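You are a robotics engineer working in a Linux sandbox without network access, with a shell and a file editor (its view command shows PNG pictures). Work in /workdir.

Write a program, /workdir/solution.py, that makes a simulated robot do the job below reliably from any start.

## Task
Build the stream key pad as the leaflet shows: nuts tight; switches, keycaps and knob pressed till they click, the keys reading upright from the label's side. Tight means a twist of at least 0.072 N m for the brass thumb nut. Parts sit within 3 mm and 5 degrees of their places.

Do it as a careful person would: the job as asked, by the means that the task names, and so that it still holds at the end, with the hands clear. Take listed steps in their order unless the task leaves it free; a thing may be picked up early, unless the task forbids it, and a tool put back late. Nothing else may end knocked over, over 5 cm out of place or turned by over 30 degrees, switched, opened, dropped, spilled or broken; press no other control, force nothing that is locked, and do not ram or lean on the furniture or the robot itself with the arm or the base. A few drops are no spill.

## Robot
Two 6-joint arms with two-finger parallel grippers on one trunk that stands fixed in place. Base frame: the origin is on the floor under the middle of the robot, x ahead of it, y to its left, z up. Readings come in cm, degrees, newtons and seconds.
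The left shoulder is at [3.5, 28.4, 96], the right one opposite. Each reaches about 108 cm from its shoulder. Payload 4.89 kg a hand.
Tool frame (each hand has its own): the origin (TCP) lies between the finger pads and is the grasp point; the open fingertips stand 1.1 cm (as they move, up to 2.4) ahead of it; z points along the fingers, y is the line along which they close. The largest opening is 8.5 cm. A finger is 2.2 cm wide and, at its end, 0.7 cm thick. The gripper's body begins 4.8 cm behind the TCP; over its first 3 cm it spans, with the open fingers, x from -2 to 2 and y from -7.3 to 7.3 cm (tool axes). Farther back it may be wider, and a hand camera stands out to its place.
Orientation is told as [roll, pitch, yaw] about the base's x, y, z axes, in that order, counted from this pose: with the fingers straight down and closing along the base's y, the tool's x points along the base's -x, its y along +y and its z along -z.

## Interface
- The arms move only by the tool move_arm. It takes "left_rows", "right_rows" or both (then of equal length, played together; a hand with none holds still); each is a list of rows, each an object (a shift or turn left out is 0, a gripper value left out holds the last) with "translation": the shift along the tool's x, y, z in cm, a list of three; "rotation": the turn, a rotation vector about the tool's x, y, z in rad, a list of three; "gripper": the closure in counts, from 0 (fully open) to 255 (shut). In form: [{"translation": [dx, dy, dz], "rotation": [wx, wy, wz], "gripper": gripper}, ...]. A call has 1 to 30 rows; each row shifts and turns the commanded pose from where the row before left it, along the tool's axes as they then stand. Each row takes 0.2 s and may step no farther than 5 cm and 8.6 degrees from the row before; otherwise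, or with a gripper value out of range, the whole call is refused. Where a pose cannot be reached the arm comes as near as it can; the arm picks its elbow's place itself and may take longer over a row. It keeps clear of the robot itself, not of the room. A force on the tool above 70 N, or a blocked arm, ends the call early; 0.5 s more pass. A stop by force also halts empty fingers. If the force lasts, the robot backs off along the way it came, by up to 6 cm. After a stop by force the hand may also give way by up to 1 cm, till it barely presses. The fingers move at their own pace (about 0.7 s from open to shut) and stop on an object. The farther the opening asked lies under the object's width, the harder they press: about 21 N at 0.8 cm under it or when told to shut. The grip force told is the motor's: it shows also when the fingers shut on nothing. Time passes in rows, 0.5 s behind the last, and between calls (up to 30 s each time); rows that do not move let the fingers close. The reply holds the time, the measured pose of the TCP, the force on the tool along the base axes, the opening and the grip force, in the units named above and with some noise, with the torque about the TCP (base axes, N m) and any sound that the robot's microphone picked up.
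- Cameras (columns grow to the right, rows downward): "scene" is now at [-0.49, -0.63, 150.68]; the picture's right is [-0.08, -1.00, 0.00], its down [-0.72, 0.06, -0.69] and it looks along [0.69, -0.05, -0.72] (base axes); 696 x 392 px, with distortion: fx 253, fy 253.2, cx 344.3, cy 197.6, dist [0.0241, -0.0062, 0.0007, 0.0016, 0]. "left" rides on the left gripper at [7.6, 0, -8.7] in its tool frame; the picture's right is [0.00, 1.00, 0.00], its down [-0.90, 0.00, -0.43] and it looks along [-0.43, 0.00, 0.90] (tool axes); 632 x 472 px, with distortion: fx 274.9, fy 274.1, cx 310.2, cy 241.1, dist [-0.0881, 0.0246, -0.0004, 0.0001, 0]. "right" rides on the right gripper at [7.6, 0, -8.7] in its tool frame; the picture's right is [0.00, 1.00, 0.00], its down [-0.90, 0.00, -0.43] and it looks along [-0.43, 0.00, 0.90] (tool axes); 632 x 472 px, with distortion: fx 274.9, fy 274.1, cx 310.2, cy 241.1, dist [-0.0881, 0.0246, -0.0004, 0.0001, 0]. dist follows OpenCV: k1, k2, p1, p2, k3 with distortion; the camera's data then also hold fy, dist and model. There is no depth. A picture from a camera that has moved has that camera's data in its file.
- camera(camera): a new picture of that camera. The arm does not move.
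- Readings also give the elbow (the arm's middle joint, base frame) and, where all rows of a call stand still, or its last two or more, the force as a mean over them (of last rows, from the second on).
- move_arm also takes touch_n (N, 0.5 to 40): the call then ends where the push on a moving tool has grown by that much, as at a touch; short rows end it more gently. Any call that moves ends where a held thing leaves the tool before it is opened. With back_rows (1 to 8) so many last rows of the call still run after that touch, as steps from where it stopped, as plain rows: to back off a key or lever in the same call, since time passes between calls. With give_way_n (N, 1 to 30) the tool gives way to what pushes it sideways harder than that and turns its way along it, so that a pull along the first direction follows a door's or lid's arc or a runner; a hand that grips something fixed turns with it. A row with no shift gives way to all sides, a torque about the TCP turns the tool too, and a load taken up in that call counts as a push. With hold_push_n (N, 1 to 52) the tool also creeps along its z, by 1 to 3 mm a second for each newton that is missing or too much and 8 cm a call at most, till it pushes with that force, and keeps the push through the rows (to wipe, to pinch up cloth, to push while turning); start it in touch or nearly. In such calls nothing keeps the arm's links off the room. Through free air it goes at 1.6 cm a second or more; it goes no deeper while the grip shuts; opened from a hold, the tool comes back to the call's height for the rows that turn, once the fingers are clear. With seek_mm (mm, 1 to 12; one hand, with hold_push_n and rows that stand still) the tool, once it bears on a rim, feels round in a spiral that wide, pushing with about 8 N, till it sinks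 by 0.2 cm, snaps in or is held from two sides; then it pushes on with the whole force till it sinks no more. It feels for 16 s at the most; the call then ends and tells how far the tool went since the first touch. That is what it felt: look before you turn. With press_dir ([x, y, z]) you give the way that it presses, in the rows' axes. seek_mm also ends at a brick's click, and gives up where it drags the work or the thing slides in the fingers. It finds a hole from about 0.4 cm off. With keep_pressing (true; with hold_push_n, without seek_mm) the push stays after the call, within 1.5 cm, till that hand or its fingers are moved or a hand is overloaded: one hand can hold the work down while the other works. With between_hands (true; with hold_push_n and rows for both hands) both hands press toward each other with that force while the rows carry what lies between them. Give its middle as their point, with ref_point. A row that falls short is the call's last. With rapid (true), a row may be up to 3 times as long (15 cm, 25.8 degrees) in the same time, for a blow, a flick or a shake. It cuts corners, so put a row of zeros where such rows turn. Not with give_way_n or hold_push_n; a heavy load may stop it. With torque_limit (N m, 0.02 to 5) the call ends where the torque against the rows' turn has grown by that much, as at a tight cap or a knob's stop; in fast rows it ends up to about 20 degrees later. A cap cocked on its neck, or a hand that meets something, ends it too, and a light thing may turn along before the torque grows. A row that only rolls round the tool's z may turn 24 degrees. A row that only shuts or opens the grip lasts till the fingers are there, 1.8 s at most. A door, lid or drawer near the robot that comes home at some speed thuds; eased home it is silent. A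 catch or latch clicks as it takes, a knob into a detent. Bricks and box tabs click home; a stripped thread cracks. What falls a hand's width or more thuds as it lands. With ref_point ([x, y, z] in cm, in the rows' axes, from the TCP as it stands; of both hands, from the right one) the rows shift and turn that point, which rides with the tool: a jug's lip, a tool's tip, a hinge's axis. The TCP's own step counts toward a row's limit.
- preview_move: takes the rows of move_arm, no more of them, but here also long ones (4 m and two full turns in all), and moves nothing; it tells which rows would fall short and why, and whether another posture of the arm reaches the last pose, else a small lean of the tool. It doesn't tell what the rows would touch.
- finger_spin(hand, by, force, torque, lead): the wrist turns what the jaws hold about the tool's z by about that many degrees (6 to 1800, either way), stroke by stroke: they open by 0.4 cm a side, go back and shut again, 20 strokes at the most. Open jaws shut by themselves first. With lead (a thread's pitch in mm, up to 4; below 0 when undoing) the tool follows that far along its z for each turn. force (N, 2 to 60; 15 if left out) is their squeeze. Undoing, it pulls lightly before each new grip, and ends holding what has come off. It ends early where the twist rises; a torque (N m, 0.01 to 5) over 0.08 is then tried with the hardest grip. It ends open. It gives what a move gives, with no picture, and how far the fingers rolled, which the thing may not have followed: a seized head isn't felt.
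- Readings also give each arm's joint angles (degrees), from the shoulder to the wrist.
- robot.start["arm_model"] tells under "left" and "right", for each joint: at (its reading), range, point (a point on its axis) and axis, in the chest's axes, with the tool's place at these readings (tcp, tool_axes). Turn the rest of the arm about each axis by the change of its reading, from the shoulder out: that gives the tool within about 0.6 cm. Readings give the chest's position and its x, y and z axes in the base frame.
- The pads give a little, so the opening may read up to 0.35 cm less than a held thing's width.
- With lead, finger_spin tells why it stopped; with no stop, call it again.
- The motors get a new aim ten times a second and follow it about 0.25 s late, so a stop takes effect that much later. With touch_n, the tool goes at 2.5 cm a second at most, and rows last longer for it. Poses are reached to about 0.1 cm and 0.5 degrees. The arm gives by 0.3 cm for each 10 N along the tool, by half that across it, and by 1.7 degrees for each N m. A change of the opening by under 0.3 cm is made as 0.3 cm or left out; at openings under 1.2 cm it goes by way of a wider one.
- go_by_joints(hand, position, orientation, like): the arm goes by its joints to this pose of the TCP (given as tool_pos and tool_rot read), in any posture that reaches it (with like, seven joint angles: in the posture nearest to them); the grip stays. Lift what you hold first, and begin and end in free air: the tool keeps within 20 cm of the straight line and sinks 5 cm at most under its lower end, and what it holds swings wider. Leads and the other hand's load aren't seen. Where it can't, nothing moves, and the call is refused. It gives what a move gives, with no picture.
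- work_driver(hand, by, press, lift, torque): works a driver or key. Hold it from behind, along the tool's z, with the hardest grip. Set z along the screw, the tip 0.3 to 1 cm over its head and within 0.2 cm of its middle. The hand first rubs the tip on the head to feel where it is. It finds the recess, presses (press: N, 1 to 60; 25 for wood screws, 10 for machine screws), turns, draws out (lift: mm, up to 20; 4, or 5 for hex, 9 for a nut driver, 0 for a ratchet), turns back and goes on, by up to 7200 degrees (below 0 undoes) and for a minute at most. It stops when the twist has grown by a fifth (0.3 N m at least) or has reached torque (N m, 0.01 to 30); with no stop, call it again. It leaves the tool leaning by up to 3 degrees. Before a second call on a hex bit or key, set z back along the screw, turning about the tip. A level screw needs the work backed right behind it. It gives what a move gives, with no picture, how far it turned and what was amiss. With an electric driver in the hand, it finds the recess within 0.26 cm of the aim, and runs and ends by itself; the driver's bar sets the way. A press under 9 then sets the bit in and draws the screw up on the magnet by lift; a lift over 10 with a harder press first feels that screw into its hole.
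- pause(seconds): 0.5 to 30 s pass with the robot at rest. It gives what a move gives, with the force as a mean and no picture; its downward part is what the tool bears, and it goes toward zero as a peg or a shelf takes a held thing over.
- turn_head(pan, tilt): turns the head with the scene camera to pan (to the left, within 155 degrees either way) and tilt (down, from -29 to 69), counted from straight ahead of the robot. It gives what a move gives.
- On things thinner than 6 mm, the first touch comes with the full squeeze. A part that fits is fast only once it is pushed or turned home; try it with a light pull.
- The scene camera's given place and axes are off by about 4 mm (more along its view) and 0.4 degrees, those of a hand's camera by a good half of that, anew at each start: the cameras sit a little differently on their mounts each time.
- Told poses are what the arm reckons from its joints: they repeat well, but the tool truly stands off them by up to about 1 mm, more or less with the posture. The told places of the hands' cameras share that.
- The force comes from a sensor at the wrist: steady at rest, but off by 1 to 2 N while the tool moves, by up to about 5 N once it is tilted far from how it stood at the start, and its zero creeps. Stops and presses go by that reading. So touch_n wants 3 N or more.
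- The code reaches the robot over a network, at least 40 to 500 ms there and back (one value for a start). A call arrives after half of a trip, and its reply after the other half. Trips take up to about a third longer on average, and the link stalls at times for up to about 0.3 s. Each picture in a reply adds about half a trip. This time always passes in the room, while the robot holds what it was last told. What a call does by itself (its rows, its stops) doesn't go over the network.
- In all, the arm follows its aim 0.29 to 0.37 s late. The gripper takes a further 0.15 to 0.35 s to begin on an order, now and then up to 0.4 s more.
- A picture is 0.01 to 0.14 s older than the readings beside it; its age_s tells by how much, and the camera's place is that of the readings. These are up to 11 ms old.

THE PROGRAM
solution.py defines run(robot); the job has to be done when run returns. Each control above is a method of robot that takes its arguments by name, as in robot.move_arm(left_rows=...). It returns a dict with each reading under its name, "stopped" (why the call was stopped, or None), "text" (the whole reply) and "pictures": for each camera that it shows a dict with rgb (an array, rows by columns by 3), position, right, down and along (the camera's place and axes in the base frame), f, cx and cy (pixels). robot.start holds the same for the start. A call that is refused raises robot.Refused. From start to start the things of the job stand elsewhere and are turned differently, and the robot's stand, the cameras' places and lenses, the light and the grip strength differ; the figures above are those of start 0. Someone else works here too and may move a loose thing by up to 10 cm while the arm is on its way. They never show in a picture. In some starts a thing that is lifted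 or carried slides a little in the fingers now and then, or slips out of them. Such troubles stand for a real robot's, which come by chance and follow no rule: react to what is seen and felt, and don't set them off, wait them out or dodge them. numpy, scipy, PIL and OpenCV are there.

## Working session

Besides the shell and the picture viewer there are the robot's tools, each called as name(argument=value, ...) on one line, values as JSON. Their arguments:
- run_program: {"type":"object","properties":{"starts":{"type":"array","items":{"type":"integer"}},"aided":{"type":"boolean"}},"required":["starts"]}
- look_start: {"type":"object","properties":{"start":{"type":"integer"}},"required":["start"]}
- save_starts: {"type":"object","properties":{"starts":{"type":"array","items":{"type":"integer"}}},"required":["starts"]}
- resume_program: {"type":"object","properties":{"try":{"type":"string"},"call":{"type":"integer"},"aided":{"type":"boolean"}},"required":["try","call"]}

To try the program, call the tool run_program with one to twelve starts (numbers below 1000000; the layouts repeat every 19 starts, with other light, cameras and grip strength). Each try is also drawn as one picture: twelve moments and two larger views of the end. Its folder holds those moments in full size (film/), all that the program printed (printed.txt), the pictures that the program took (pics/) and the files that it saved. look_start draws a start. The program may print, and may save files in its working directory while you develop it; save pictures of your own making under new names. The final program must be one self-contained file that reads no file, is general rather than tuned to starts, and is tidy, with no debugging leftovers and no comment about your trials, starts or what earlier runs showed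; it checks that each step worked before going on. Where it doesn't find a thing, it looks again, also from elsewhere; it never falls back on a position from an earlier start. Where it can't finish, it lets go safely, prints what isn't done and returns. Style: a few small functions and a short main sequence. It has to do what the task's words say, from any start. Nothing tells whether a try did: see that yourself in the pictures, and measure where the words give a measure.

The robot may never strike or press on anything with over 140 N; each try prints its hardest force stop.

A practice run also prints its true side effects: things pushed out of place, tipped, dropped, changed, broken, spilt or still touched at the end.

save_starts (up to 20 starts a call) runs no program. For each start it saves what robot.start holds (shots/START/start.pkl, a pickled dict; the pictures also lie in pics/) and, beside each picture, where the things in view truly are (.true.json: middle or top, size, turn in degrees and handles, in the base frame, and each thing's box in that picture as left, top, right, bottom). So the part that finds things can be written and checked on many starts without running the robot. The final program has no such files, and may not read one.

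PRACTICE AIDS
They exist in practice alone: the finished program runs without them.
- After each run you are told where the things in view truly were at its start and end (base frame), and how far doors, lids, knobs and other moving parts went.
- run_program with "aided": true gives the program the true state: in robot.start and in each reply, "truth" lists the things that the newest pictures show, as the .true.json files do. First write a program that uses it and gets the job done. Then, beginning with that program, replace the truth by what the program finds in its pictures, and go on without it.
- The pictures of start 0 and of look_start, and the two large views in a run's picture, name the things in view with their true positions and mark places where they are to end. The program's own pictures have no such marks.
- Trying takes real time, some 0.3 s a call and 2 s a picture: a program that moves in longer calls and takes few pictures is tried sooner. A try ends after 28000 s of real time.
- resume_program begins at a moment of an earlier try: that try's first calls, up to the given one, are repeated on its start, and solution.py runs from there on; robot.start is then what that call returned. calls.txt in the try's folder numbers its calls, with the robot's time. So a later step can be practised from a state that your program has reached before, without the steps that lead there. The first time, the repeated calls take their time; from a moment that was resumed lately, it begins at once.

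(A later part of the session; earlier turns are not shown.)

```bash
cd /workdir && wc -l src/*.py && cat src/b_models.py
```

```text
   83 src/a_head.py
  118 src/b_models.py
  218 src/c_vision.py
  284 src/d_find.py
  126 src/e_hand.py
   48 src/f_look.py
  123 src/g_bench.py
  223 src/h_plan.py
  434 src/i_job.py
 1657 total


# ---------------------------------------------------------------- the kit and the hand

TABLE, BOARD, HOVER = 72.0, 72.7, 80.3  # heights of the table, the kit board and a hand that carries something
STUDS, KEYS, SHAFT = (-7.4, 7.4), {'red': -4.6, 'blue': -2.1, 'yellow': 0.4}, 4.1
BASE_TOP, PLATE_TOP, STUD_TOP = 1.4, 2.45, 3.0

Shape = namedtuple('Shape', 'solids rims', defaults=[()])  # convex solids, and loops drawn on top faces
Part = namedtuple('Part', 'kind colour seat')  # the seat is its place on the finished pad


def stud_holes(diameter, z):
    return [circle(diameter, z, x) for x in STUDS]


SHAPES = {
    'kit board': Shape([block(60, 30, -0.7, 0)]),
    'rails': Shape([block(0.8, 22, 0, 0.8, x) + (0, 1.5, 0) for x in (-16, -25)]),
    'base': Shape([np.r_[block(17.17, 5.27, 0.4, 1.26), block(16.89, 5.55, 0.4, 1.26), block(16.89, 5.27, 0.26, BASE_TOP)]]
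                  + [drum(0.45, BASE_TOP, STUD_TOP, x) for x in STUDS]),
    'foam': Shape([block(16.76, 4.76, 0, 0.4)], stud_holes(0.6, 0.4)),
    'circuit board': Shape([block(16.76, 4.76, 0, 0.16), block(1.15, 1.15, 0.16, 0.8, SHAFT), drum(0.6, 0.8, 1.8, SHAFT)],
                           stud_holes(0.63, 0.16)),
    'plate': Shape([block(16.8, 4.8, 0, 0.5)], stud_holes(0.59, 0.5) + [circle(1.8, 0.5, SHAFT), rectangle(16.8, 4.8, 0.5)]
                   + [rectangle(1.41, 1.41, 0.5, x) for x in KEYS.values()]),
    'nut': Shape([np.r_[drum(1.85, 0.47, 1.18), drum(1.69, 0.41, 1.27)], drum(1.25, 0, 0.41)], [circle(0.52, 1.27)]),
    'switch': Shape([taper((1.36, 0.56), (1.48, 0.7), (1.48, 0.95), (1.22, 1.18)), taper((0.34, 1.18), (0.34, 1.53)),
                     taper((1.56, 0.5), (1.56, 0.56)), taper((1.13, 0), (1.34, 0.13), (1.34, 0.5))]),
    'keycap': Shape([taper((1.73, 0), (1.57, 0.87), (1.44, 0.95))]),
    'knob': Shape([np.r_[drum(2.14, 0, 1.52), circle(2.02, 1.66)]], [circle(1.82, 1.66)]),
}
SYMMETRY = {'base': 180, 'foam': 180, 'circuit board': 360, 'plate': 360, 'nut': 0, 'switch': 90, 'keycap': 360, 'knob': 0}

# width between the fingers, height of the grip's middle, how far the fingertips go past it, how far the part gives
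Grip = namedtuple('Grip', 'width middle depth give', defaults=[0])
GRIPS = {'base': Grip(5.55, 0.9, 0.4), 'foam': Grip(4.76, 0.2, 0.2, 0.7), 'circuit board': Grip(4.76, 0.08, 0.33),
         'plate': Grip(4.8, 0.25, 0.25), 'nut': Grip(1.85, 0.85, 0.6), 'switch': Grip(1.5, 0.8, 0.15),
         'keycap': Grip(1.72, 0.45, 0.3), 'knob': Grip(2.14, 0.8, 0.5), 'encoder': Grip(1.15, 0.55, 0.2)}

BASE = Part('base', 'dark', (0, 0, 0))
LAYERS = [Part('foam', 'pink', (0, 0, BASE_TOP)), Part('circuit board', 'green', (0, 0, 1.77)), Part('plate', 'grey', (0, 0, 1.95))]
NUTS = [Part('nut', 'brass', (x, 0, PLATE_TOP)) for x in STUDS]
SWITCHES = [Part('switch', colour, (x, 0, 1.96)) for colour, x in KEYS.items()]
KEYCAPS = [Part('keycap', colour, (x, 0, 3.12)) for colour, x in KEYS.items()]
KNOB = Part('knob', 'dark', (SHAFT, 0, 2.85))

LEGENDS = {  # the pen strokes of LIVE, CLIP and MUTE, as x, y, x, y, ... in tenths of a millimetre
    'red': [(-57, 16, -57, -15, -36, -15), (-26, 17, -26, -17), (-12, 17, 3, -16, 18, 17),
            (55, 15, 32, 15, 32, -15, 55, -15), (32, 0, 52, 0)],
    'blue': [(-33, 9, -45, 16, -57, 9, -57, -9, -45, -16, -33, -9), (-20, 17, -20, -15, 0, -15), (10, 17, 10, -17),
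             (26, -17, 26, 15, 46, 15, 52, 6, 46, -2, 26, -2)],
    'yellow': [(-58, -13, -58, 13, -46, -12, -34, 13, -34, -13), (-21, 13, -21, -8, -11, -13, -1, -8, -1, 13),
               (7, 12, 28, 12), (17, 12, 17, -13), (56, 12, 37, 12, 37, -12, 56, -12), (37, 0, 54, 0)],
}

DOWN = pose(pitch=180)
MOUNT = np.array([[0, -0.9028, -0.4301, 7.562], [1, 0, 0, 0], [0, -0.4301, 0.9028, -8.717], [0, 0, 0, 1]])
FINGER = np.array([(-1.07, 4.25, -2.43), (-1.07, 4.25, 1.07), (0.88, 4.25, 1.07), (0.88, 5.08, 1.07), (0.88, 5.08, -2.43),
                   (0.88, 4.55, -2.43), (0.88, 4.55, 1.07), (0.88, 4.55, -2.43)])  # an open finger's edges, in the tool frame


def corners(kind):
    return np.concatenate(SHAPES[kind].solids)


def title(part):
    return f'{part.colour} {part.kind}' if part.colour in KEYS else part.kind


def is_long(part):
    return np.ptp(corners(part.kind)[:, 0]) > 10


def top_of(parts):
    return [part for part in [BASE] + parts if is_long(part)][-1]


def thickness(part):
    return SHAPES[part.kind].solids[0][:, 2].max()


def stack(parts):
    """The shape of the base with some parts on it, without the edges that are easily taken for one another."""
    top = top_of(parts)
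    if top == BASE:
        return SHAPES['base']
    height = top.seat[2] + thickness(top)
    solids = [rectangle(16.8, 4.8, height)] + [drum(0.45, height, STUD_TOP, x) for x in STUDS]
    solids += [] if top.kind == 'plate' else SHAPES['base'].solids[:1]
    solids += [piece + part.seat for part in parts[parts.index(top):] for piece in SHAPES[part.kind].solids[part == top:3]]
    rims = [rim + part.seat for part in parts[parts.index(top):] for rim in SHAPES[part.kind].rims if np.ptp(rim[:, 0]) < 10]
    return Shape(solids, rims)


def fingertip(opening):
    """How far the fingertips stand ahead of the TCP."""
    return np.sqrt(5.715 ** 2 - (opening / 2 - 0.55) ** 2) - 3.305


def hand_solids(opening):
    """Pads, links and body of a gripper, in its tool frame."""
    y, z = opening / 2, fingertip(opening)
    pad = [(1.1, y, z), (1.1, y + 0.75, z), (1.1, y, z - 3.8), (1.1, y + 1.35, z - 0.7), (1.1, y + 1.4, z - 3.8)]
    link = [(1.95, y + 0.2, z - 4.3), (1.95, y + 0.9, z - 3.5), (1.4, y + 3.1, z - 4.5), (1.4, y + 3.6, z - 5.5),
            (1.95, 0.5, -8.0), (1.0, 5.0 + y / 2, -7.5)]
    solids = [np.array([(a * px, side * py, pz) for px, py, pz in part for a in (1, -1)])
              for part in (pad, link) for side in (1, -1)]
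    return solids + [np.r_[block(4.0, 4.0, -8.0, -5.2), block(6.5, 7.5, -8.0, -7.0)]]


@cache
def hand_points(opening):
    """Points all over a gripper and its camera, in the tool frame."""
    solids = hand_solids(opening) + [block(5, 6, -12, -7, MOUNT[0, 3])]
    solids += [pad[:4] - (0, 0, back) for pad in solids[:2] for back in (0.2, 0.4, 0.6, 0.8, 1.2)]
    return np.concatenate([s[i] + part * (s[j] - s[i]) for s in solids for i, j in [np.triu_indices(len(s), 1)]
                           for part in np.linspace(0, 1, 5)])
```

```bash
cd /workdir && cat src/d_find.py
```

```text
# ---------------------------------------------------------------- finding things in pictures

COLOURS = {  # ranges of hue (degrees), saturation and brightness
    'red': ((-12, 16), (0.46, 1), (40, 999)), 'pink': ((-28, -2), (0.2, 0.5), (100, 999)),
    'blue': ((205, 240), (0.36, 1), (50, 999)), 'green': ((100, 170), (0.18, 1), (40, 999)),
    'yellow': ((36, 62), (0.5, 1), (50, 999)), 'brass': ((24, 46), (0.5, 1), (25, 999)),
    'wood': ((24, 62), (0.15, 0.46), (80, 999)), 'grey': ((-60, 300), (0, 0.16), (80, 999)),
    'dark': ((-60, 300), (0, 0.46), (1, 82)),
}
CELL = 0.2
GRID = level_grid(pose((81, -4, 73.1)), 33, 48, CELL)


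def hsv(rgb):
    h, s, v = cv2.split(cv2.cvtColor(np.maximum(rgb, 0).astype(np.float32), cv2.COLOR_RGB2HSV))
    return (h + 60) % 360 - 60, s, v


def coloured(rgb, colour):
    return np.all([(low <= c) & (c <= high) for c, (low, high) in zip(hsv(rgb), COLOURS[colour])], 0)


def mosaic(views):
    """The table from above, black where unseen. A cell takes one of its darker colours, which drops the glare."""
    layers = []
    for view in views:
        pixels, ray = view.project(GRID), view.pose[:3, 3] - GRID
        seen = view.shows(pixels) & (norm(ray[..., :2], axis=2) < 1.4 * ray[..., 2])
        layers.append(np.where(seen[..., None], view.sample(pixels).clip(1), np.nan))
    count = np.isfinite(layers).sum(0)
    return np.where(count > 1, np.take_along_axis(np.sort(layers, 0), count[None] // 3, 0)[0], 0)


def opened(mask, size):
    """A mask without what is thinner than `size` cells."""
    return cv2.morphologyEx(mask.astype(np.uint8), cv2.MORPH_OPEN, np.ones((size, size))) > 0


def grown(mask, margin):
    return cv2.distanceTransform((~mask).astype(np.uint8), cv2.DIST_L2, 3) * CELL <= margin


def closed(mask, radius):
    return ~grown(~grown(mask, radius), radius)


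def larger(mask, area):
    """The patches of a mask that exceed some area."""
    labels = cv2.connectedComponents(mask.astype(np.uint8))[1]
    return (np.bincount(labels.ravel()) * CELL ** 2 > area)[labels] & mask


def footprint(points, margin=0.0):
    """The cells of the grid under some points' convex hull."""
    cells = (np.asarray(points)[:, :2] - GRID[0, 0, :2]) / (CELL, -CELL)
    mask = cv2.fillConvexPoly(np.zeros(GRID.shape[:2], np.uint8), cv2.convexHull(cells.round().astype(np.int32)), 1)
    return grown(mask > 0, margin)


def patches(mask):
    """The connected patches of a mask, largest first, each as its rows and columns."""
    count, labels = cv2.connectedComponents(mask.astype(np.uint8))
    order = np.argsort(-np.bincount(labels.ravel())[1:]) + 1
    return [np.nonzero(labels == k) for k in order[:60]]


def find_board(picture, views):
    cells = max(patches(opened(coloured(picture, 'wood'), 5)), key=lambda cells: (GRID[cells][:, 0] > 66).sum())
    centre, size, yaw = cv2.minAreaRect(GRID[cells][:, :2].astype(np.float32))
    T, share = fit(SHAPES['kit board'], pose((*centre, BOARD), wrap(yaw, 90) - 90), views, PLANAR)
    if share < 0.25:
        raise Failed('the kit board is not in view')
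    return T


def find_bystanders(picture, around):
    """The cells covered by large things, such as the leaflet, without small things that lie just in front of them."""
    level = (40 * np.log(picture.mean(2) + 10)).astype(np.uint8)
    odd = ~(coloured(picture, 'grey') | coloured(picture, 'wood'))
    large = larger(grown((odd | (cv2.absdiff(level, cv2.medianBlur(level, 21)) > 3)) & around, 0.3), 25)
    small = opened(odd, 4) & ~larger(opened(odd, 4), 14)
    return closed(large, 3) & np.maximum.accumulate(closed(larger(large & ~grown(small, 1.4), 5), 3), axis=1)


def find_strip(mask):
    """The pose of the strip as large as a layer that best matches a mask."""
    x, y = np.meshgrid(np.arange(-50, 51) * CELL, np.arange(50, -51, -1) * CELL)
    best = -1, None
    for yaw in range(0, 180, 3):
        u, v, _ = np.abs(apply(pose(yaw=-yaw), np.stack([x, y, 0 * x], -1))).transpose(2, 0, 1)
        inside, beside = (u < 8.4) & (v < 2.3), (u < 8.4) & (v > 2.9) & (v < 4.1)
        score = cv2.filter2D(mask.astype(np.float32), -1, inside / inside.sum() - 0.6 * beside / beside.sum())
        best = max(best, (score.max(), pose(GRID.reshape(-1, 3)[score.argmax()], yaw)), key=lambda b: b[0])
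    return best[1]


def search_layer(part, near, views):
    """The pose of a layer near a place, however it leans, that covers its colour and no more. It is bred from random ones."""
    inside, around = (level_grid(pose((0, 0, 0.2)), x, y, 1).reshape(-1, 3) for x, y in ((8, 2), (9, 3)))
    around = around[(np.abs(around[:, :2]) > (8.5, 2.5)).any(1)]
    masks = [cv2.GaussianBlur(2 * coloured(view.rgb, part.colour).astype(np.float32) - 1, (0, 0), 3) for view in views]

    def score(poses):
        R, total = Rotation.from_euler('ZYX', poses[:, 3:], degrees=True).as_matrix(), 0
        for view, mask in zip(views, masks):
            pixels = [view.project(points @ R.transpose(0, 2, 1) + poses[:, None, :3]) for points in (inside, around)]
            own, other = ((view.sample(p, mask) * view.shows(p)).mean(1) for p in pixels)
            ray = view.pose[:3, 3] - poses[:, :3]
            total += (own - other) * np.minimum(0.35, np.abs((R[:, :, 2] * ray).sum(1)) / norm(ray, axis=1))
        return total

    random, spread = np.random.default_rng(0), np.array([2.5, 2.5, 1, 8, 5, 45])
    poses = np.array([[*near[:2, 3], BOARD + 1.5, yaw_of(near) + turn, 0, 0] for turn in [0] * 6 + list(range(0, 180, 15))])
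    for scale in 0.65 ** np.arange(8):
        poses = np.r_[poses, random.choice(poses, 3000) + scale * spread * random.normal(size=(3000, 6))]
        poses[:, 2] = np.maximum(poses[:, 2], BOARD - 0.3 + np.abs(np.sin(np.radians(poses[:, 4:]))) @ (8.4, 2.4))
        poses = poses[np.argsort(-score(poses))[:60]]
    return pose(poses[0, :3], *poses[0, 3:5], wrap(poses[0, 5], 180))


def colour_shares(part, T, views):
    """For each view: how much of a layer at T shows the layer's colour."""
    pixels = [view.project(level_grid(T @ pose((0, 0, 0.3)), 8, 2, 0.3)) for view in views]
    return [np.count_nonzero(coloured(view.sample(p), part.colour) & view.shows(p)) / (view.shows(p).sum() + 5)
            for view, p in zip(views, pixels)]


def levelled(kind, T, share, views):
    """Takes a part as lying level where that explains the pictures about as well as a slight tilt."""
    guesses = [pose((*T[:2, 3], z), yaw_of(T)) for z in (T[2, 3], apply(T, corners(kind))[:, 2].min())]
    level = best_fit(SHAPES[kind], guesses, views, LEVEL, (3, 2, 1.5, 1.5))
    return level if tilt_of(T) < 14 and level[1] > share - 0.1 else (T, share)


def fit_long(kind, guesses, views):
    """The pose of the base or a layer from rough ones that may be turned end for end, and its share on edges."""
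    guesses = [T @ pose(yaw=yaw) for T, yaw in product(guesses, (0, 180))]
    guesses += [fit(SHAPES[kind], T, views, LEVEL, (12, 9, 6))[0] for T in guesses]
    return levelled(kind, *best_fit(SHAPES[kind], guesses, views, FREE), views)


def has_label(T, view):
    """Whether the white label shows on the front of a base at T."""
    pixels = view.project(level_grid(T @ pose((0, -2.78, 0.82), roll=90), 7.5, 0.2, 0.1))
    if view.shows(pixels).mean() < 0.7:
        raise Failed("the base's side is hidden")
    grey = np.where(view.shows(pixels).all(0), view.sample(pixels).min(2).mean(0), np.nan)
    return np.nanmedian(grey[40:111]) - np.nanmedian(np.r_[grey[:25], grey[-25:]]) > 22


class Patch:
    """A view's colours around a small part: label 1 for the part's own colour and 2 for black."""

    def __init__(self, part, view, at):
        self.view, self.kind = view, part.kind
        reach = int(2.4 * view.focal[0] / norm(view.pose[:3, 3] - at))
        self.corner = view.project(at).round() - reach
        pixels = self.corner + np.dstack(np.meshgrid(*2 * [np.arange(2 * reach + 1)]))
        rgb, self.shown = view.sample(pixels), view.shows(pixels)
        dark, own = coloured(rgb, 'dark') & self.shown, coloured(rgb, part.colour) & self.shown
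        self.body = self.middle_patch(own | dark if part.kind == 'switch' else own)
        if part.kind == 'knob':
            self.labels, self.sure = np.where(dark, 2, 1) * self.shown, np.zeros_like(own)
        else:
            self.sure = self.body & own if part.kind == 'switch' else self.body
            self.labels = np.where(self.sure, 1, 2 * dark)

    @staticmethod
    def middle_patch(mask):
        """The filled outline of the patch in the middle of a mask."""
        mask = cv2.morphologyEx(mask.astype(np.uint8), cv2.MORPH_CLOSE, np.ones((3, 3)))
        mask = cv2.morphologyEx(mask, cv2.MORPH_OPEN, cv2.getStructuringElement(cv2.MORPH_ELLIPSE, (5, 5)))
        found, filled = [np.c_[p[::-1]] for p in patches(mask)], np.zeros_like(mask)
        if found:
            nearest = max(found, key=lambda p: np.exp(-25 * norm(p / len(mask) - 0.5, axis=1) ** 2).sum())
            cv2.fillConvexPoly(filled, cv2.convexHull(nearest.astype(np.int32)), 1)
        return filled > 0

    def ray(self):
        middle = self.corner + np.mean(np.nonzero(self.body), 1)[::-1]
        return self.view.pose[:3, 3], self.view.pose[:3, :3] @ self.view.rays(middle)[0]

    def overlap(self, T):
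        shape, drawn, eye = SHAPES[self.kind], np.zeros(self.labels.shape, np.uint8), (inv(T) @ self.view.pose)[2, 3]
        pieces = zip(shape.solids + list(shape.rims), (2, 1) if self.kind == 'knob' else (1, 1, 2 - (self.kind == 'nut'), 2))
        for piece, label in sorted(pieces, key=lambda p: -abs(p[0][:, 2].mean() - eye)):
            pixels = (self.view.project(apply(T, piece)) - self.corner) * 8
            cv2.fillConvexPoly(drawn, cv2.convexHull(pixels.astype(np.int32)), label, shift=3)
        return np.count_nonzero(drawn & self.labels) / (np.count_nonzero((drawn | self.sure) * self.shown) + 10)


def orientations(kind):
    """Ways that a small part may be turned, about 15 degrees apart."""
    k = np.arange(160)
    ups = zip(np.degrees(np.arccos(1 - k / 79.5)), 137.5 * k)
    spins = range(0, 90, 15) if SYMMETRY[kind] else [0]
    return [pose(yaw=way, pitch=tilt) @ pose(yaw=spin) for tilt, way in ups for spin in spins]


def read_legend(colour, T, views):
    """For a keycap turned by 0, 90, 180 and 270 degrees from T: how well its word reads upright (1 at best)."""
    word = np.zeros((61, 133), np.float32)
    cv2.polylines(word, [np.reshape(s, (-1, 2)) * (1, -1) + (66, 30) for s in LEGENDS[colour]], False, 1, 7)
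    word = cv2.GaussianBlur(word, (0, 0), 4)[::3, ::3] * (-1 if colour == 'yellow' else 1)
    scores = []
    for view in views:
        eye = (inv(T) @ view.pose)[:3, 3]
        if eye[2] > 0.5 * norm(eye):
            top = view.sample(view.project(level_grid(T @ pose((0, 0, 0.95)), 0.81, 0.81, 0.03)))[..., 1]
            scores.append([cv2.matchTemplate(np.rot90(top, -k)[11:-11].copy(), word, cv2.TM_CCOEFF_NORMED).max() for k in range(4)])
    return np.mean(scores, 0) if scores else np.full(4, 0.5)


def nudged(T, score):
    """A pose shifted step by step for as long as its score grows."""
    for step in (0.3, 0.2, 0.1):
        for axis in np.eye(3):
            T = max((pose(axis * d) @ T for d in (0, step, -step)), key=score)
    return T


def triangulate(part, at, views):
    """The middle of a small part near a place, with the patches that show it."""
    for _ in range(2):
        marks = [m for m in (Patch(part, view, at) for view in views) if m.body.any()]
        if len(marks) < 2:
            return at, []
        across = [(np.eye(3) - np.outer(d, d), eye) for eye, d in (m.ray() for m in marks)]
        centre = np.linalg.solve(sum(a for a, _ in across), sum(a @ eye for a, eye in across))
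        if norm(centre - at) > 4.5:
            return at, []
        at = centre
    return at, marks


def fit_small(part, at, views):
    """The pose of a small part near a place, however it lies, and how well it matches (1 at best)."""
    centre, marks = triangulate(part, at, views)
    if not marks:
        return pose(at), 0.0
    middle, guesses = 0.47 * corners(part.kind)[:, 2].max(), []

    def overlap(T):
        return np.mean([m.overlap(T) for m in marks])

    def score(T, share):
        legend = read_legend(part.colour, T, views).max() if part.kind == 'keycap' else 0.5
        return (share + overlap(T)) / 2 + 0.2 * (legend - 0.5)

    for _ in range(2):
        ranked = sorted((pose(centre) @ R @ pose((0, 0, -middle)) for R in orientations(part.kind)), key=overlap, reverse=True)
        chosen = ranked[:5] + [next(T for T in ranked if low <= tilt_of(T) < low + 30) for low in range(0, 180, 30)]
        guesses += [nudged(T, overlap) for T in chosen + [next(T for T in ranked if tilt_of(T) < 1)]]
        centre = apply(max(guesses, key=overlap), (0, 0, middle))
    turn = 0.2 if SYMMETRY[part.kind] else FIXED
    fits = [fit(SHAPES[part.kind], T, views, FREE[:5] + (turn,), (4, 4, 3, 3, 2, 1.5)) for T in guesses]
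    T, share = levelled(part.kind, *max(fits, key=lambda f: score(*f)), views)
    if part.kind == 'keycap':
        T = T @ pose(yaw=90 * read_legend(part.colour, T, views).argmax())
    return T, score(T, share)


def identify(part, at, views):
    """The pose of a small part, if it is this one that lies near a place and not one of the others."""
    T, score = fit_small(part, at, views)
    rivals = (fit_small(other, at, views) for other in [NUTS[0], KNOB] + SWITCHES + KEYCAPS if other[:2] != part[:2])
    if score > 0.82 or score > 0.5 and all(other < score or norm(R[:2, 3] - T[:2, 3]) > 1.6 for R, other in rivals):
        return T


def colour_peaks(colour, grid, views):
    """The points of a grid at which the views show most of a colour, up to three."""
    own = shown = 0
    for view in views:
        pixels = view.project(grid)
        own += cv2.GaussianBlur(1.0 * coloured(view.sample(pixels), colour) * view.shows(pixels), (0, 0), 2)
        shown += cv2.GaussianBlur(1.0 * view.shows(pixels), (0, 0), 2)
    score = own / (shown + 0.5)
    for _ in range(3):
        if score.max() > 0.15:
            yield (at := grid.reshape(-1, 3)[score.argmax()])
            score[norm(grid[..., :2] - at[:2], axis=2) < 1.8] = 0
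```

```bash
cd /workdir && cat src/i_job.py
```

```text
# ---------------------------------------------------------------- finding, taking and setting down

def locate_layer(bench, part):
    """Finds a loose layer from close by, where it was seen or else on the pad. Returns the hand that saw it and its pose."""
    for near in (bench.loose[part], bench.pad):
        hand = hand_for(bench, near[:3, 3], bench.seat(part))
        views = close_views(hand, near[:3, 3], 9, 6.5)
        T, share = fit_long(part.kind, [near, search_layer(part, near, views)], views)
        log('  long', title(part), sh(T), share, np.array(colour_shares(part, T, views)))
        if share > 0.55 and max(colour_shares(part, T, views)) > 0.45:
            bench.loose[part] = T
            return hand, T
    raise Failed(f'the {title(part)} is not where it was seen')


def past_walls(bench, views):
    """The views without the pad's sides, which are as dark as the knob and the switches."""
    body = np.r_[block(17.2, 5.55, 0, BASE_TOP), rectangle(16.8, 4.8, PLATE_TOP)]
    return [view.without([body], bench.pad, but=[rectangle(16.3, 4.3, PLATE_TOP)]) for view in views]


def places_at_pad(bench, part):
    """Looks for a small part on and beside the pad, where the picture from above does not show it."""
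    grid = level_grid(pose((0, 0, 0.7)), 11.6, 5.6, 0.2)
    grid[(np.abs(grid[..., :2]) < (8.6, 2.6)).all(2), 2] += PLATE_TOP
    views = close_views(hand_for(bench, bench.pad[:3, 3], bench.pad), bench.pad[:3, 3], 12, 8.5)
    yield from colour_peaks(part.colour, apply(bench.pad, grid), past_walls(bench, views))


def locate_small(bench, part):
    """Finds a loose small part from close by. Returns the hand that saw it and its pose."""
    fixed = [bench.seat(other)[:3, 3] for other in bench.mounted if other.kind == part.kind]
    for at in chain(bench.places(part), places_at_pad(bench, part)):
        hand = hand_for(bench, at, bench.seat(part))
        T = identify(part, at, past_walls(bench, close_views(hand, at, 7.3, 3.6)))
        log('place', at, 'found' if T is not None else 'no')
        if T is not None and all(norm(T[:3, 3] - seat) > 1 for seat in fixed):
            return hand, T
    raise Failed(f'the {title(part)} is not where it was seen')


def pick_up(bench, hand, part, grasp):
    if grasp.tool is None:
        raise Failed(f'there is no way to grasp the {title(part)}')
    log('grasp', title(part), hand.side, sh(grasp.part), 'cost', grasp.cost, 'open', grasp.opening, 'turn', grasp.turn, untwist(inv(grasp.part) @ grasp.tool @ DOWN) * K)
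    bench.tries.setdefault(part, []).append(grasp.tool)
    start = backed(grasp.tool, np.clip((HOVER - grasp.tool[2, 3]) / -grasp.tool[2, 2], 4, 8))
    hand.move(start, opening=grasp.opening)
    hand.move(backed(grasp.tool, 2), step=2)
    if hand.move(grasp.tool, step=0.4, touch_n=4) and norm(hand.pose[:3, 3] - grasp.tool[:3, 3]) > 0.3:
        raise Failed(f'something is in the way of the {title(part)}')
    hand.set_opening(grasp.grip.width - grasp.grip.give - 0.9)
    hand.rows([{}])
    if hand.reading('finger_force') < 3 or not -0.45 < grasp.grip.width - hand.opening < 0.45 + 1.5 * grasp.grip.give:
        raise Failed(f'the fingers missed the {title(part)}')
    miss = inv(hand.pose) @ grasp.tool
    miss[1, 3] = 0  # the fingers centre the part
    hand.hold = Hold(part, miss @ inv(grasp.tool) @ grasp.part, grasp.turn)
    bench.erase(part, grasp.part)
    hand.rise()


def let_go(hand):
    """Opens the fingers a little and draws them back."""
    give, hand.hold = GRIPS[hand.hold.part.kind].give if hand.hold else 0, None
    hand.set_opening(min(8.5, hand.opening + 1.3 + 1.5 * give))
    hand.move(backed(hand.pose, 2.5), step=1.5)
    hand.rise()


def set_down(hand, tool):
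    hand.move(raised(tool, HOVER - tool[2, 3]))
    hand.move(raised(tool, 2), step=2)
    hand.move(raised(tool, -0.4), step=0.35, touch_n=3)
    let_go(hand)


def set_aside(bench, hand):
    """Puts what a hand holds on a free spot."""
    part, grip, _ = hand.hold
    hand.rise()
    for tool in (resting_poses if is_long(part) else standing_poses)(bench, hand):
        if hand.reaches(tool) and hand.reaches(raised(tool, 5)):
            bench.set_aside = [apply(tool @ grip, (0, 0, 0.5))]
            if part in LAYERS:
                bench.loose[part] = tool @ grip
            return set_down(hand, tool)
    raise Failed(f'there is no room to set the {title(part)} down')


def push_clear(bench, hand, part, push):
    """Pushes a layer that the fingers cannot get round into the open."""
    T = bench.loose[part]
    log('slide', title(part), sh(T), 'cost', push.cost, push.shift, sh(push.tool))
    bench.tries.setdefault(part, []).append(push.tool)
    hand.move(raised(push.tool, HOVER - push.tool[2, 3]), opening=0)
    hand.move(raised(push.tool, 2), step=2)
    if hand.move(push.tool, step=0.4, touch_n=4):
        hand.move(raised(hand.pose, 0.15))
    hand.move(pose(push.shift) @ hand.pose, step=0.4, touch_n=8)
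    hand.move(pose(-0.1 * push.shift) @ hand.pose)
    hand.rise()
    bench.erase(part, T)
    bench.loose[part] = pose(0.7 * push.shift) @ T


def fetch(bench, part):
    """Returns a hand that holds a part so that it can go to its seat, after as many pushes and regrips as that takes."""
    for attempt in range(7):
        hand, T = (locate_layer if is_long(part) else locate_small)(bench, part)
        bench.set_aside, grasp = [], choose_grasp(bench, hand, part, T, bench.seat(part))
        if is_long(part) and grasp.cost > 10:
            if attempt % 2 == 0 and bench.buried(1.8) and not bench.buried() and tilt_of(T) < 5:
                set_up_pad(bench, in_the_way=True)
                continue
            if (push := choose_push(bench, hand, part, T)).cost < grasp.cost:
                push_clear(bench, hand, part, push)
                continue
        bench.homes.setdefault(part, T)
        pick_up(bench, hand, part, grasp)
        if grasp.turn is not None:
            return hand
        set_aside(bench, hand)
    raise Failed(f'the {title(part)} cannot be taken the right way')


# ---------------------------------------------------------------- measuring the pad and the parts

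def covering(views, bench, parts):
    """The views without what some small parts on the pad cover."""
    solids = [solid + part.seat for part in parts if not is_long(part) for solid in SHAPES[part.kind].solids]
    return [view.without(solids, bench.pad) for view in views]


def measure_pad(bench):
    """Finds the pad from close by, and its front by the label."""
    top = top_of(bench.mounted)
    T = bench.seat(top)
    hand = hand_for(bench, T[:3, 3], T)
    T, share = fit_long(top.kind, [T], covering(close_views(hand, T[:3, 3], 9, 6.5), bench, bench.mounted))
    if share < 0.4:
        raise Failed('the pad is not where it was seen')
    T = max((T @ inv(pose(top.seat)) @ pose(yaw=yaw) for yaw in (0, 180)), key=lambda T: T[:3, 1] @ (T[:3, 3] - hand.shoulder))
    hand.move(viewpoint(hand, apply(T, (0, -7, 0)), 9, yaw_of(T) + 90), opening=8.5)
    bench.pad = T if has_label(T, hand.look()) else T @ pose(yaw=180)
    log('pad', sh(bench.pad), share)
    return hand


def set_up_pad(bench, in_the_way=False):
    """Makes sure that the pad stands level, free and within reach."""
    bench.ready = False
    for moves in range(4):
        hand, goal = measure_pad(bench), better_pad_pose(bench, in_the_way and not moves)
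        if goal is None:
            bench.ready = True
            return
        log('move pad to', sh(goal))
        bench.homes[BASE] = bench.pad
        pick_up(bench, hand, BASE, choose_grasp(bench, hand, BASE, bench.pad, goal))
        bench.pad = goal @ pose(yaw=hand.hold.turn)
        set_down(hand, bench.pad @ inv(hand.hold.grip))
    raise Failed('the pad cannot be brought within reach')


def side_views(hand, tool, pad):
    """Views from either side of a tool pose above the pad."""
    views = []
    for side in (5, -5):
        beside = raised(pose(side * pad[:3, 1]) @ tool, HOVER - tool[2, 3])
        hand.move(beside if hand.reaches(beside) else raised(tool, HOVER - tool[2, 3]), opening=3.0)
        views.append(hand.look())
    return views


def track_pad(bench, views, parts):
    """Measures the pad, with some parts on it, anew in the frame of the hand that took the views. False if it is not there."""
    last = raised(bench.pad, BOARD - bench.pad[2, 3])
    for step in (0.4, 0.9):
        T, share = best_fit(stack(parts), [last @ pose((x, y, 0)) for x, y in product((0, step, -step), repeat=2)], views, LEVEL)
        log('track', untwist(inv(last) @ T) * K, share, 'z', T[2, 3])
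        if share > (0.62 if step < 0.5 else 0.52):
            bench.pad = T
            return True
    return False


def check_grip(hand, earlier):
    """Measures how the part sits in the fingers. They centre and square it, but it may have slid between them."""
    part, grip, _ = hand.hold
    view, shape = hand.look(), SHAPES[part.kind]
    if part.kind == 'foam':
        shape = Shape(*([piece * (1, hand.opening / GRIPS['foam'].width, 1) for piece in pieces] for pieces in shape))
    if is_long(part):
        T, share = fit(shape, view.tool @ grip, [view], FREE, (9, 6, 4, 3, 2, 1.5))
        log('held', untwist(inv(view.tool @ grip) @ T) * K, share, hand.opening)
        grip, steady = inv(view.tool) @ T, share > 0.5
    else:
        square, body = pose(grip[:3, 3]) @ DOWN, Shape(shape.solids[:1], shape.rims or [shape.solids[0][-4:]])
        T, share = fit(body, view.tool @ square, [steady_view(earlier + [view])], (0.3, FIXED, FIXED, FIXED, 0.03, FIXED))
        slide, turn = untwist(inv(view.tool @ square) @ T)[0], yaw_of(inv(square) @ grip)
        log('held', untwist(inv(view.tool @ square) @ T) * K, share, hand.opening)
        grip = square @ pose((slide, 0, 0), 90 * round(turn / 90) if SYMMETRY[part.kind] else turn)
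        steady = share > 0.52 and abs(slide) < 0.14
        if part.kind == 'keycap':
            log('legend', read_legend(part.colour, view.tool @ grip, [view]))
            steady &= read_legend(part.colour, view.tool @ grip, [view]).argmax() == 0
    if not steady:
        raise Failed(f'the {title(part)} has shifted in the fingers')
    hand.hold = hand.hold._replace(grip=grip)


def layer_sits(bench, views, part):
    log('colour', np.array(colour_shares(part, bench.seat(part), views)))
    if np.mean(colour_shares(part, bench.seat(part), views)) < 0.5 or not track_pad(bench, views, bench.mounted + [part]):
        return False
    T, share = best_fit(SHAPES[part.kind], [raised(bench.seat(part), height) for height in (0, 0.5, 1, 1.5)], views, FREE)
    miss = untwist(inv(bench.seat(part)) @ T)
    log('sits', title(part), miss * K, share)
    return share > 0.45 and (np.abs(miss) < (0.3, 0.3, 0.5, 0.15, 0.035, 0.035)).all()


def small_part_sits(bench, views, part):
    """It may still stand proud of its seat."""
    others = [other for other in bench.mounted if other != part]
    if not track_pad(bench, covering(views, bench, [part]), others):
        return False
    views, shape = covering(views, bench, others), Shape(SHAPES[part.kind].solids[:3], SHAPES[part.kind].rims)
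    slack = (0.3, 0.3, 0.3, FIXED, FIXED, 0.2 if SYMMETRY[part.kind] else FIXED)
    T, share = best_fit(shape, [raised(bench.seat(part), height) for height in (0, 0.4)], views, slack)
    miss = untwist(inv(bench.seat(part)) @ T)
    if part.kind == 'keycap':
        match = read_legend(part.colour, T, views)[0]
    else:
        match = max(Patch(part, view, apply(T, (0, 0, 0.7))).overlap(T) for view in views)
    log('sits', title(part), miss * K, share, match, 1)
    return share > 0.45 and match > 0.63 and norm(miss[:2]) < 0.3 and -0.35 < miss[2] < 0.7 and abs(miss[5]) < 0.09


def sits(bench, hand, part):
    """Whether a part is seen on its seat, at a first look or at a second one from elsewhere."""
    check = layer_sits if is_long(part) else small_part_sits
    tools = [tool_over(bench, hand, part, 3, turns) for turns in ((0, 180), (35, 145, 215, 325))]
    return any(check(bench, side_views(hand, tool, bench.pad), part) for tool in tools)


# ---------------------------------------------------------------- putting parts on and making them fast

def height_over(hand, tool):
    return hand.pose[2, 3] - tool[2, 3]


def clicks(reply):
    return 'snap' in reply['text'] or 'click' in reply['text']


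def push(hand, force, **options):
    """Presses along the fingers. Returns True if something clicked."""
    return clicks(hand.rows([{}] * 5, hold_push_n=force, **options))


def lower_onto_seat(bench, hand):
    """Brings the held part over its seat and down till it touches. Returns the tool pose that would seat it."""
    def goal():
        return bench.seat(hand.hold.part, hand.hold.turn) @ inv(hand.hold.grip)

    views, held = side_views(hand, goal(), bench.pad), SHAPES[hand.hold.part.kind].solids
    if not track_pad(bench, [view.without(held, view.tool @ hand.hold.grip) for view in views], bench.mounted):
        bench.ready = False
        raise Failed('the pad has moved')
    hand.move(raised(goal(), HOVER - goal()[2, 3]))
    check_grip(hand, views)
    hand.move(raised(goal(), 2.1), step=1)
    hand.move(raised(goal(), -0.25), step=0.25, touch_n=3)
    log('down', untwist(inv(goal()) @ hand.pose) * K)
    return goal()


def slip_on(hand, goal):
    """Lets the held layer down over the studs. If it has stopped on them, it is pushed, and then they are felt for."""
    limit = 0.3 if hand.hold.part.kind == 'plate' else 0.6
    for options in ({}, {'seek_mm': 3}):
        if height_over(hand, goal) > limit:
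            push(hand, 8, **options)
            log('sought' if options else 'pushed', untwist(inv(goal) @ hand.pose) * K)
    if height_over(hand, goal) > limit:
        raise Failed(f'the {title(hand.hold.part)} does not go over the studs')
    let_go(hand)
    return True


def press_in(hand, goal):
    """Presses the held part onto its seat and lets go. Returns True if it clicked."""
    clicked = push(hand, 6)
    log('pushed', height_over(hand, goal))
    if not clicked and height_over(hand, goal) > 0.27:
        clicked = push(hand, 10, seek_mm=3)
        log('sought', untwist(inv(goal) @ hand.pose) * K)
        if not clicked and height_over(hand, goal) > 0.27 and 'it sank' not in hand.reply['text']:
            raise Failed(f'the {title(hand.hold.part)} does not go in')
    clicked = clicked or push(hand, 15)
    clicked |= clicks(hand.rows([{}]))
    log('clicked', clicked, height_over(hand, goal))
    let_go(hand)
    return clicked


def spin(hand, angle, torque):
    """Screws a nut on by some angle. Returns True once it resists with the torque."""
    reply = hand.call('finger_spin', hand=hand.side, by=angle, lead=0.7, torque=torque)
    if 'nothing' in reply['text']:
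        raise Failed('the nut is not between the fingers')
    return 'rose to the torque' in reply['text']


def screw_tight(hand):
    hand.hold = None
    if not any(spin(hand, 1800, 0.085) and spin(hand, 90, 0.11) for _ in range(5)):
        raise Failed('the nut does not get tight')
    hand.rise()
    return True


def place(bench, part):
    """Puts a part on its seat. Returns True if it is fast there."""
    hand = fetch(bench, part)
    goal = lower_onto_seat(bench, hand)
    fast = slip_on(hand, goal) if is_long(part) else screw_tight(hand) if part.kind == 'nut' else press_in(hand, goal)
    if not sits(bench, hand, part):
        raise Failed(f'the {title(part)} does not sit right')
    return fast


def secure(bench, hand, part):
    """Makes fast a part that rests on its seat: a nut by turning it, the others by pressing with the shut fingertips."""
    if part.kind == 'nut':
        tool = closed_on(GRIPS['nut'], tool_over(bench, hand, part, GRIPS['nut'].middle, range(0, 360, 20)), 0.1)
        hand.move(raised(tool, 2.5), opening=3.0)
        if hand.move(tool, step=0.4, touch_n=4) and height_over(hand, tool) > 0.3:
            raise Failed('something is in the way of the nut')
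        screw_tight(hand)
    else:
        tool = tool_over(bench, hand, part, corners(part.kind)[:, 2].max() + fingertip(0))
        hand.move(raised(tool, 1.5), opening=0)
        hand.move(raised(tool, -0.4), step=0.25, touch_n=3)
        log('top', height_over(hand, tool))
        home = push(hand, 32) or abs(height_over(hand, tool)) < 0.25
        log('pressed', height_over(hand, tool), home)
        hand.move(backed(hand.pose, 2.5))
        if not home:
            del bench.tries[part]  # so that it is taken off and put on anew
            raise Failed(f'the {title(part)} does not go home')


def seen_on_seat(bench, part):
    return sits(bench, hand_for(bench, bench.seat(part)[:3, 3], bench.seat(part)), part)


def mount(bench, part):
    """Puts a part on, unless a mishap has left it on its seat already, and makes it fast."""
    if part in bench.tries and seen_on_seat(bench, part):
        fast = is_long(part)
    else:
        fast = place(bench, part)
    if not fast or DEV_SECURE(part):
        secure(bench, bench.working, part)
    bench.loose.pop(part, None)
    bench.mounted.append(part)


def retighten(bench, part):
    """Tries a nut again, as the other one's pull on the foam may have eased it."""
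    if not seen_on_seat(bench, part):
        raise Failed('the nut is not on its stud')
    secure(bench, bench.working, part)


# ---------------------------------------------------------------- the job

def free_hands(bench):
    for hand in bench.hands:
        if hand.hold:
            set_aside(bench, hand)
        elif hand.pose[2, 3] < HOVER - 1:
            let_go(hand)


def persist(bench, step, part):
    """Does a step. After a mishap the hands are freed and the table is looked over before it is tried again."""
    for attempt in range(ATTEMPTS):
        try:
            if attempt or bench.picture is None:
                free_hands(bench)
                bench.survey(attempt)
            if not bench.ready:
                set_up_pad(bench)
            return step(bench, part)
        except (Failed, ValueError) as trouble:  # a ValueError comes of pictures that show nothing to fit
            print(trouble)
            log('TROUBLE', repr(trouble))
    raise Failed(f'giving up on the {title(part)}')


def withdraw(bench):
    """Lets go of whatever the hands hold and takes them clear of the table."""
    for _ in range(3):
        try:
            free_hands(bench)
            for hand in bench.hands:
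                park(hand)
            return
        except Failed as trouble:
            print(trouble)


ATTEMPTS = 12
STEPS = [(mount, part) for part in LAYERS + NUTS] + [(retighten, NUTS[0])]
STEPS += [(mount, part) for part in SWITCHES + KEYCAPS + [KNOB]]


def run(robot):
    bench, steps = Bench(robot), list(STEPS)
    withdraw(bench)
    try:
        while steps:
            persist(bench, *steps[0])
            del steps[0]
    except Failed as trouble:
        print(trouble)
    withdraw(bench)
    left = ', '.join(f'{step.__name__} the {title(part)}' for step, part in steps)
    print(f'Not done: {left}.' if left else 'The key pad is built.')
```

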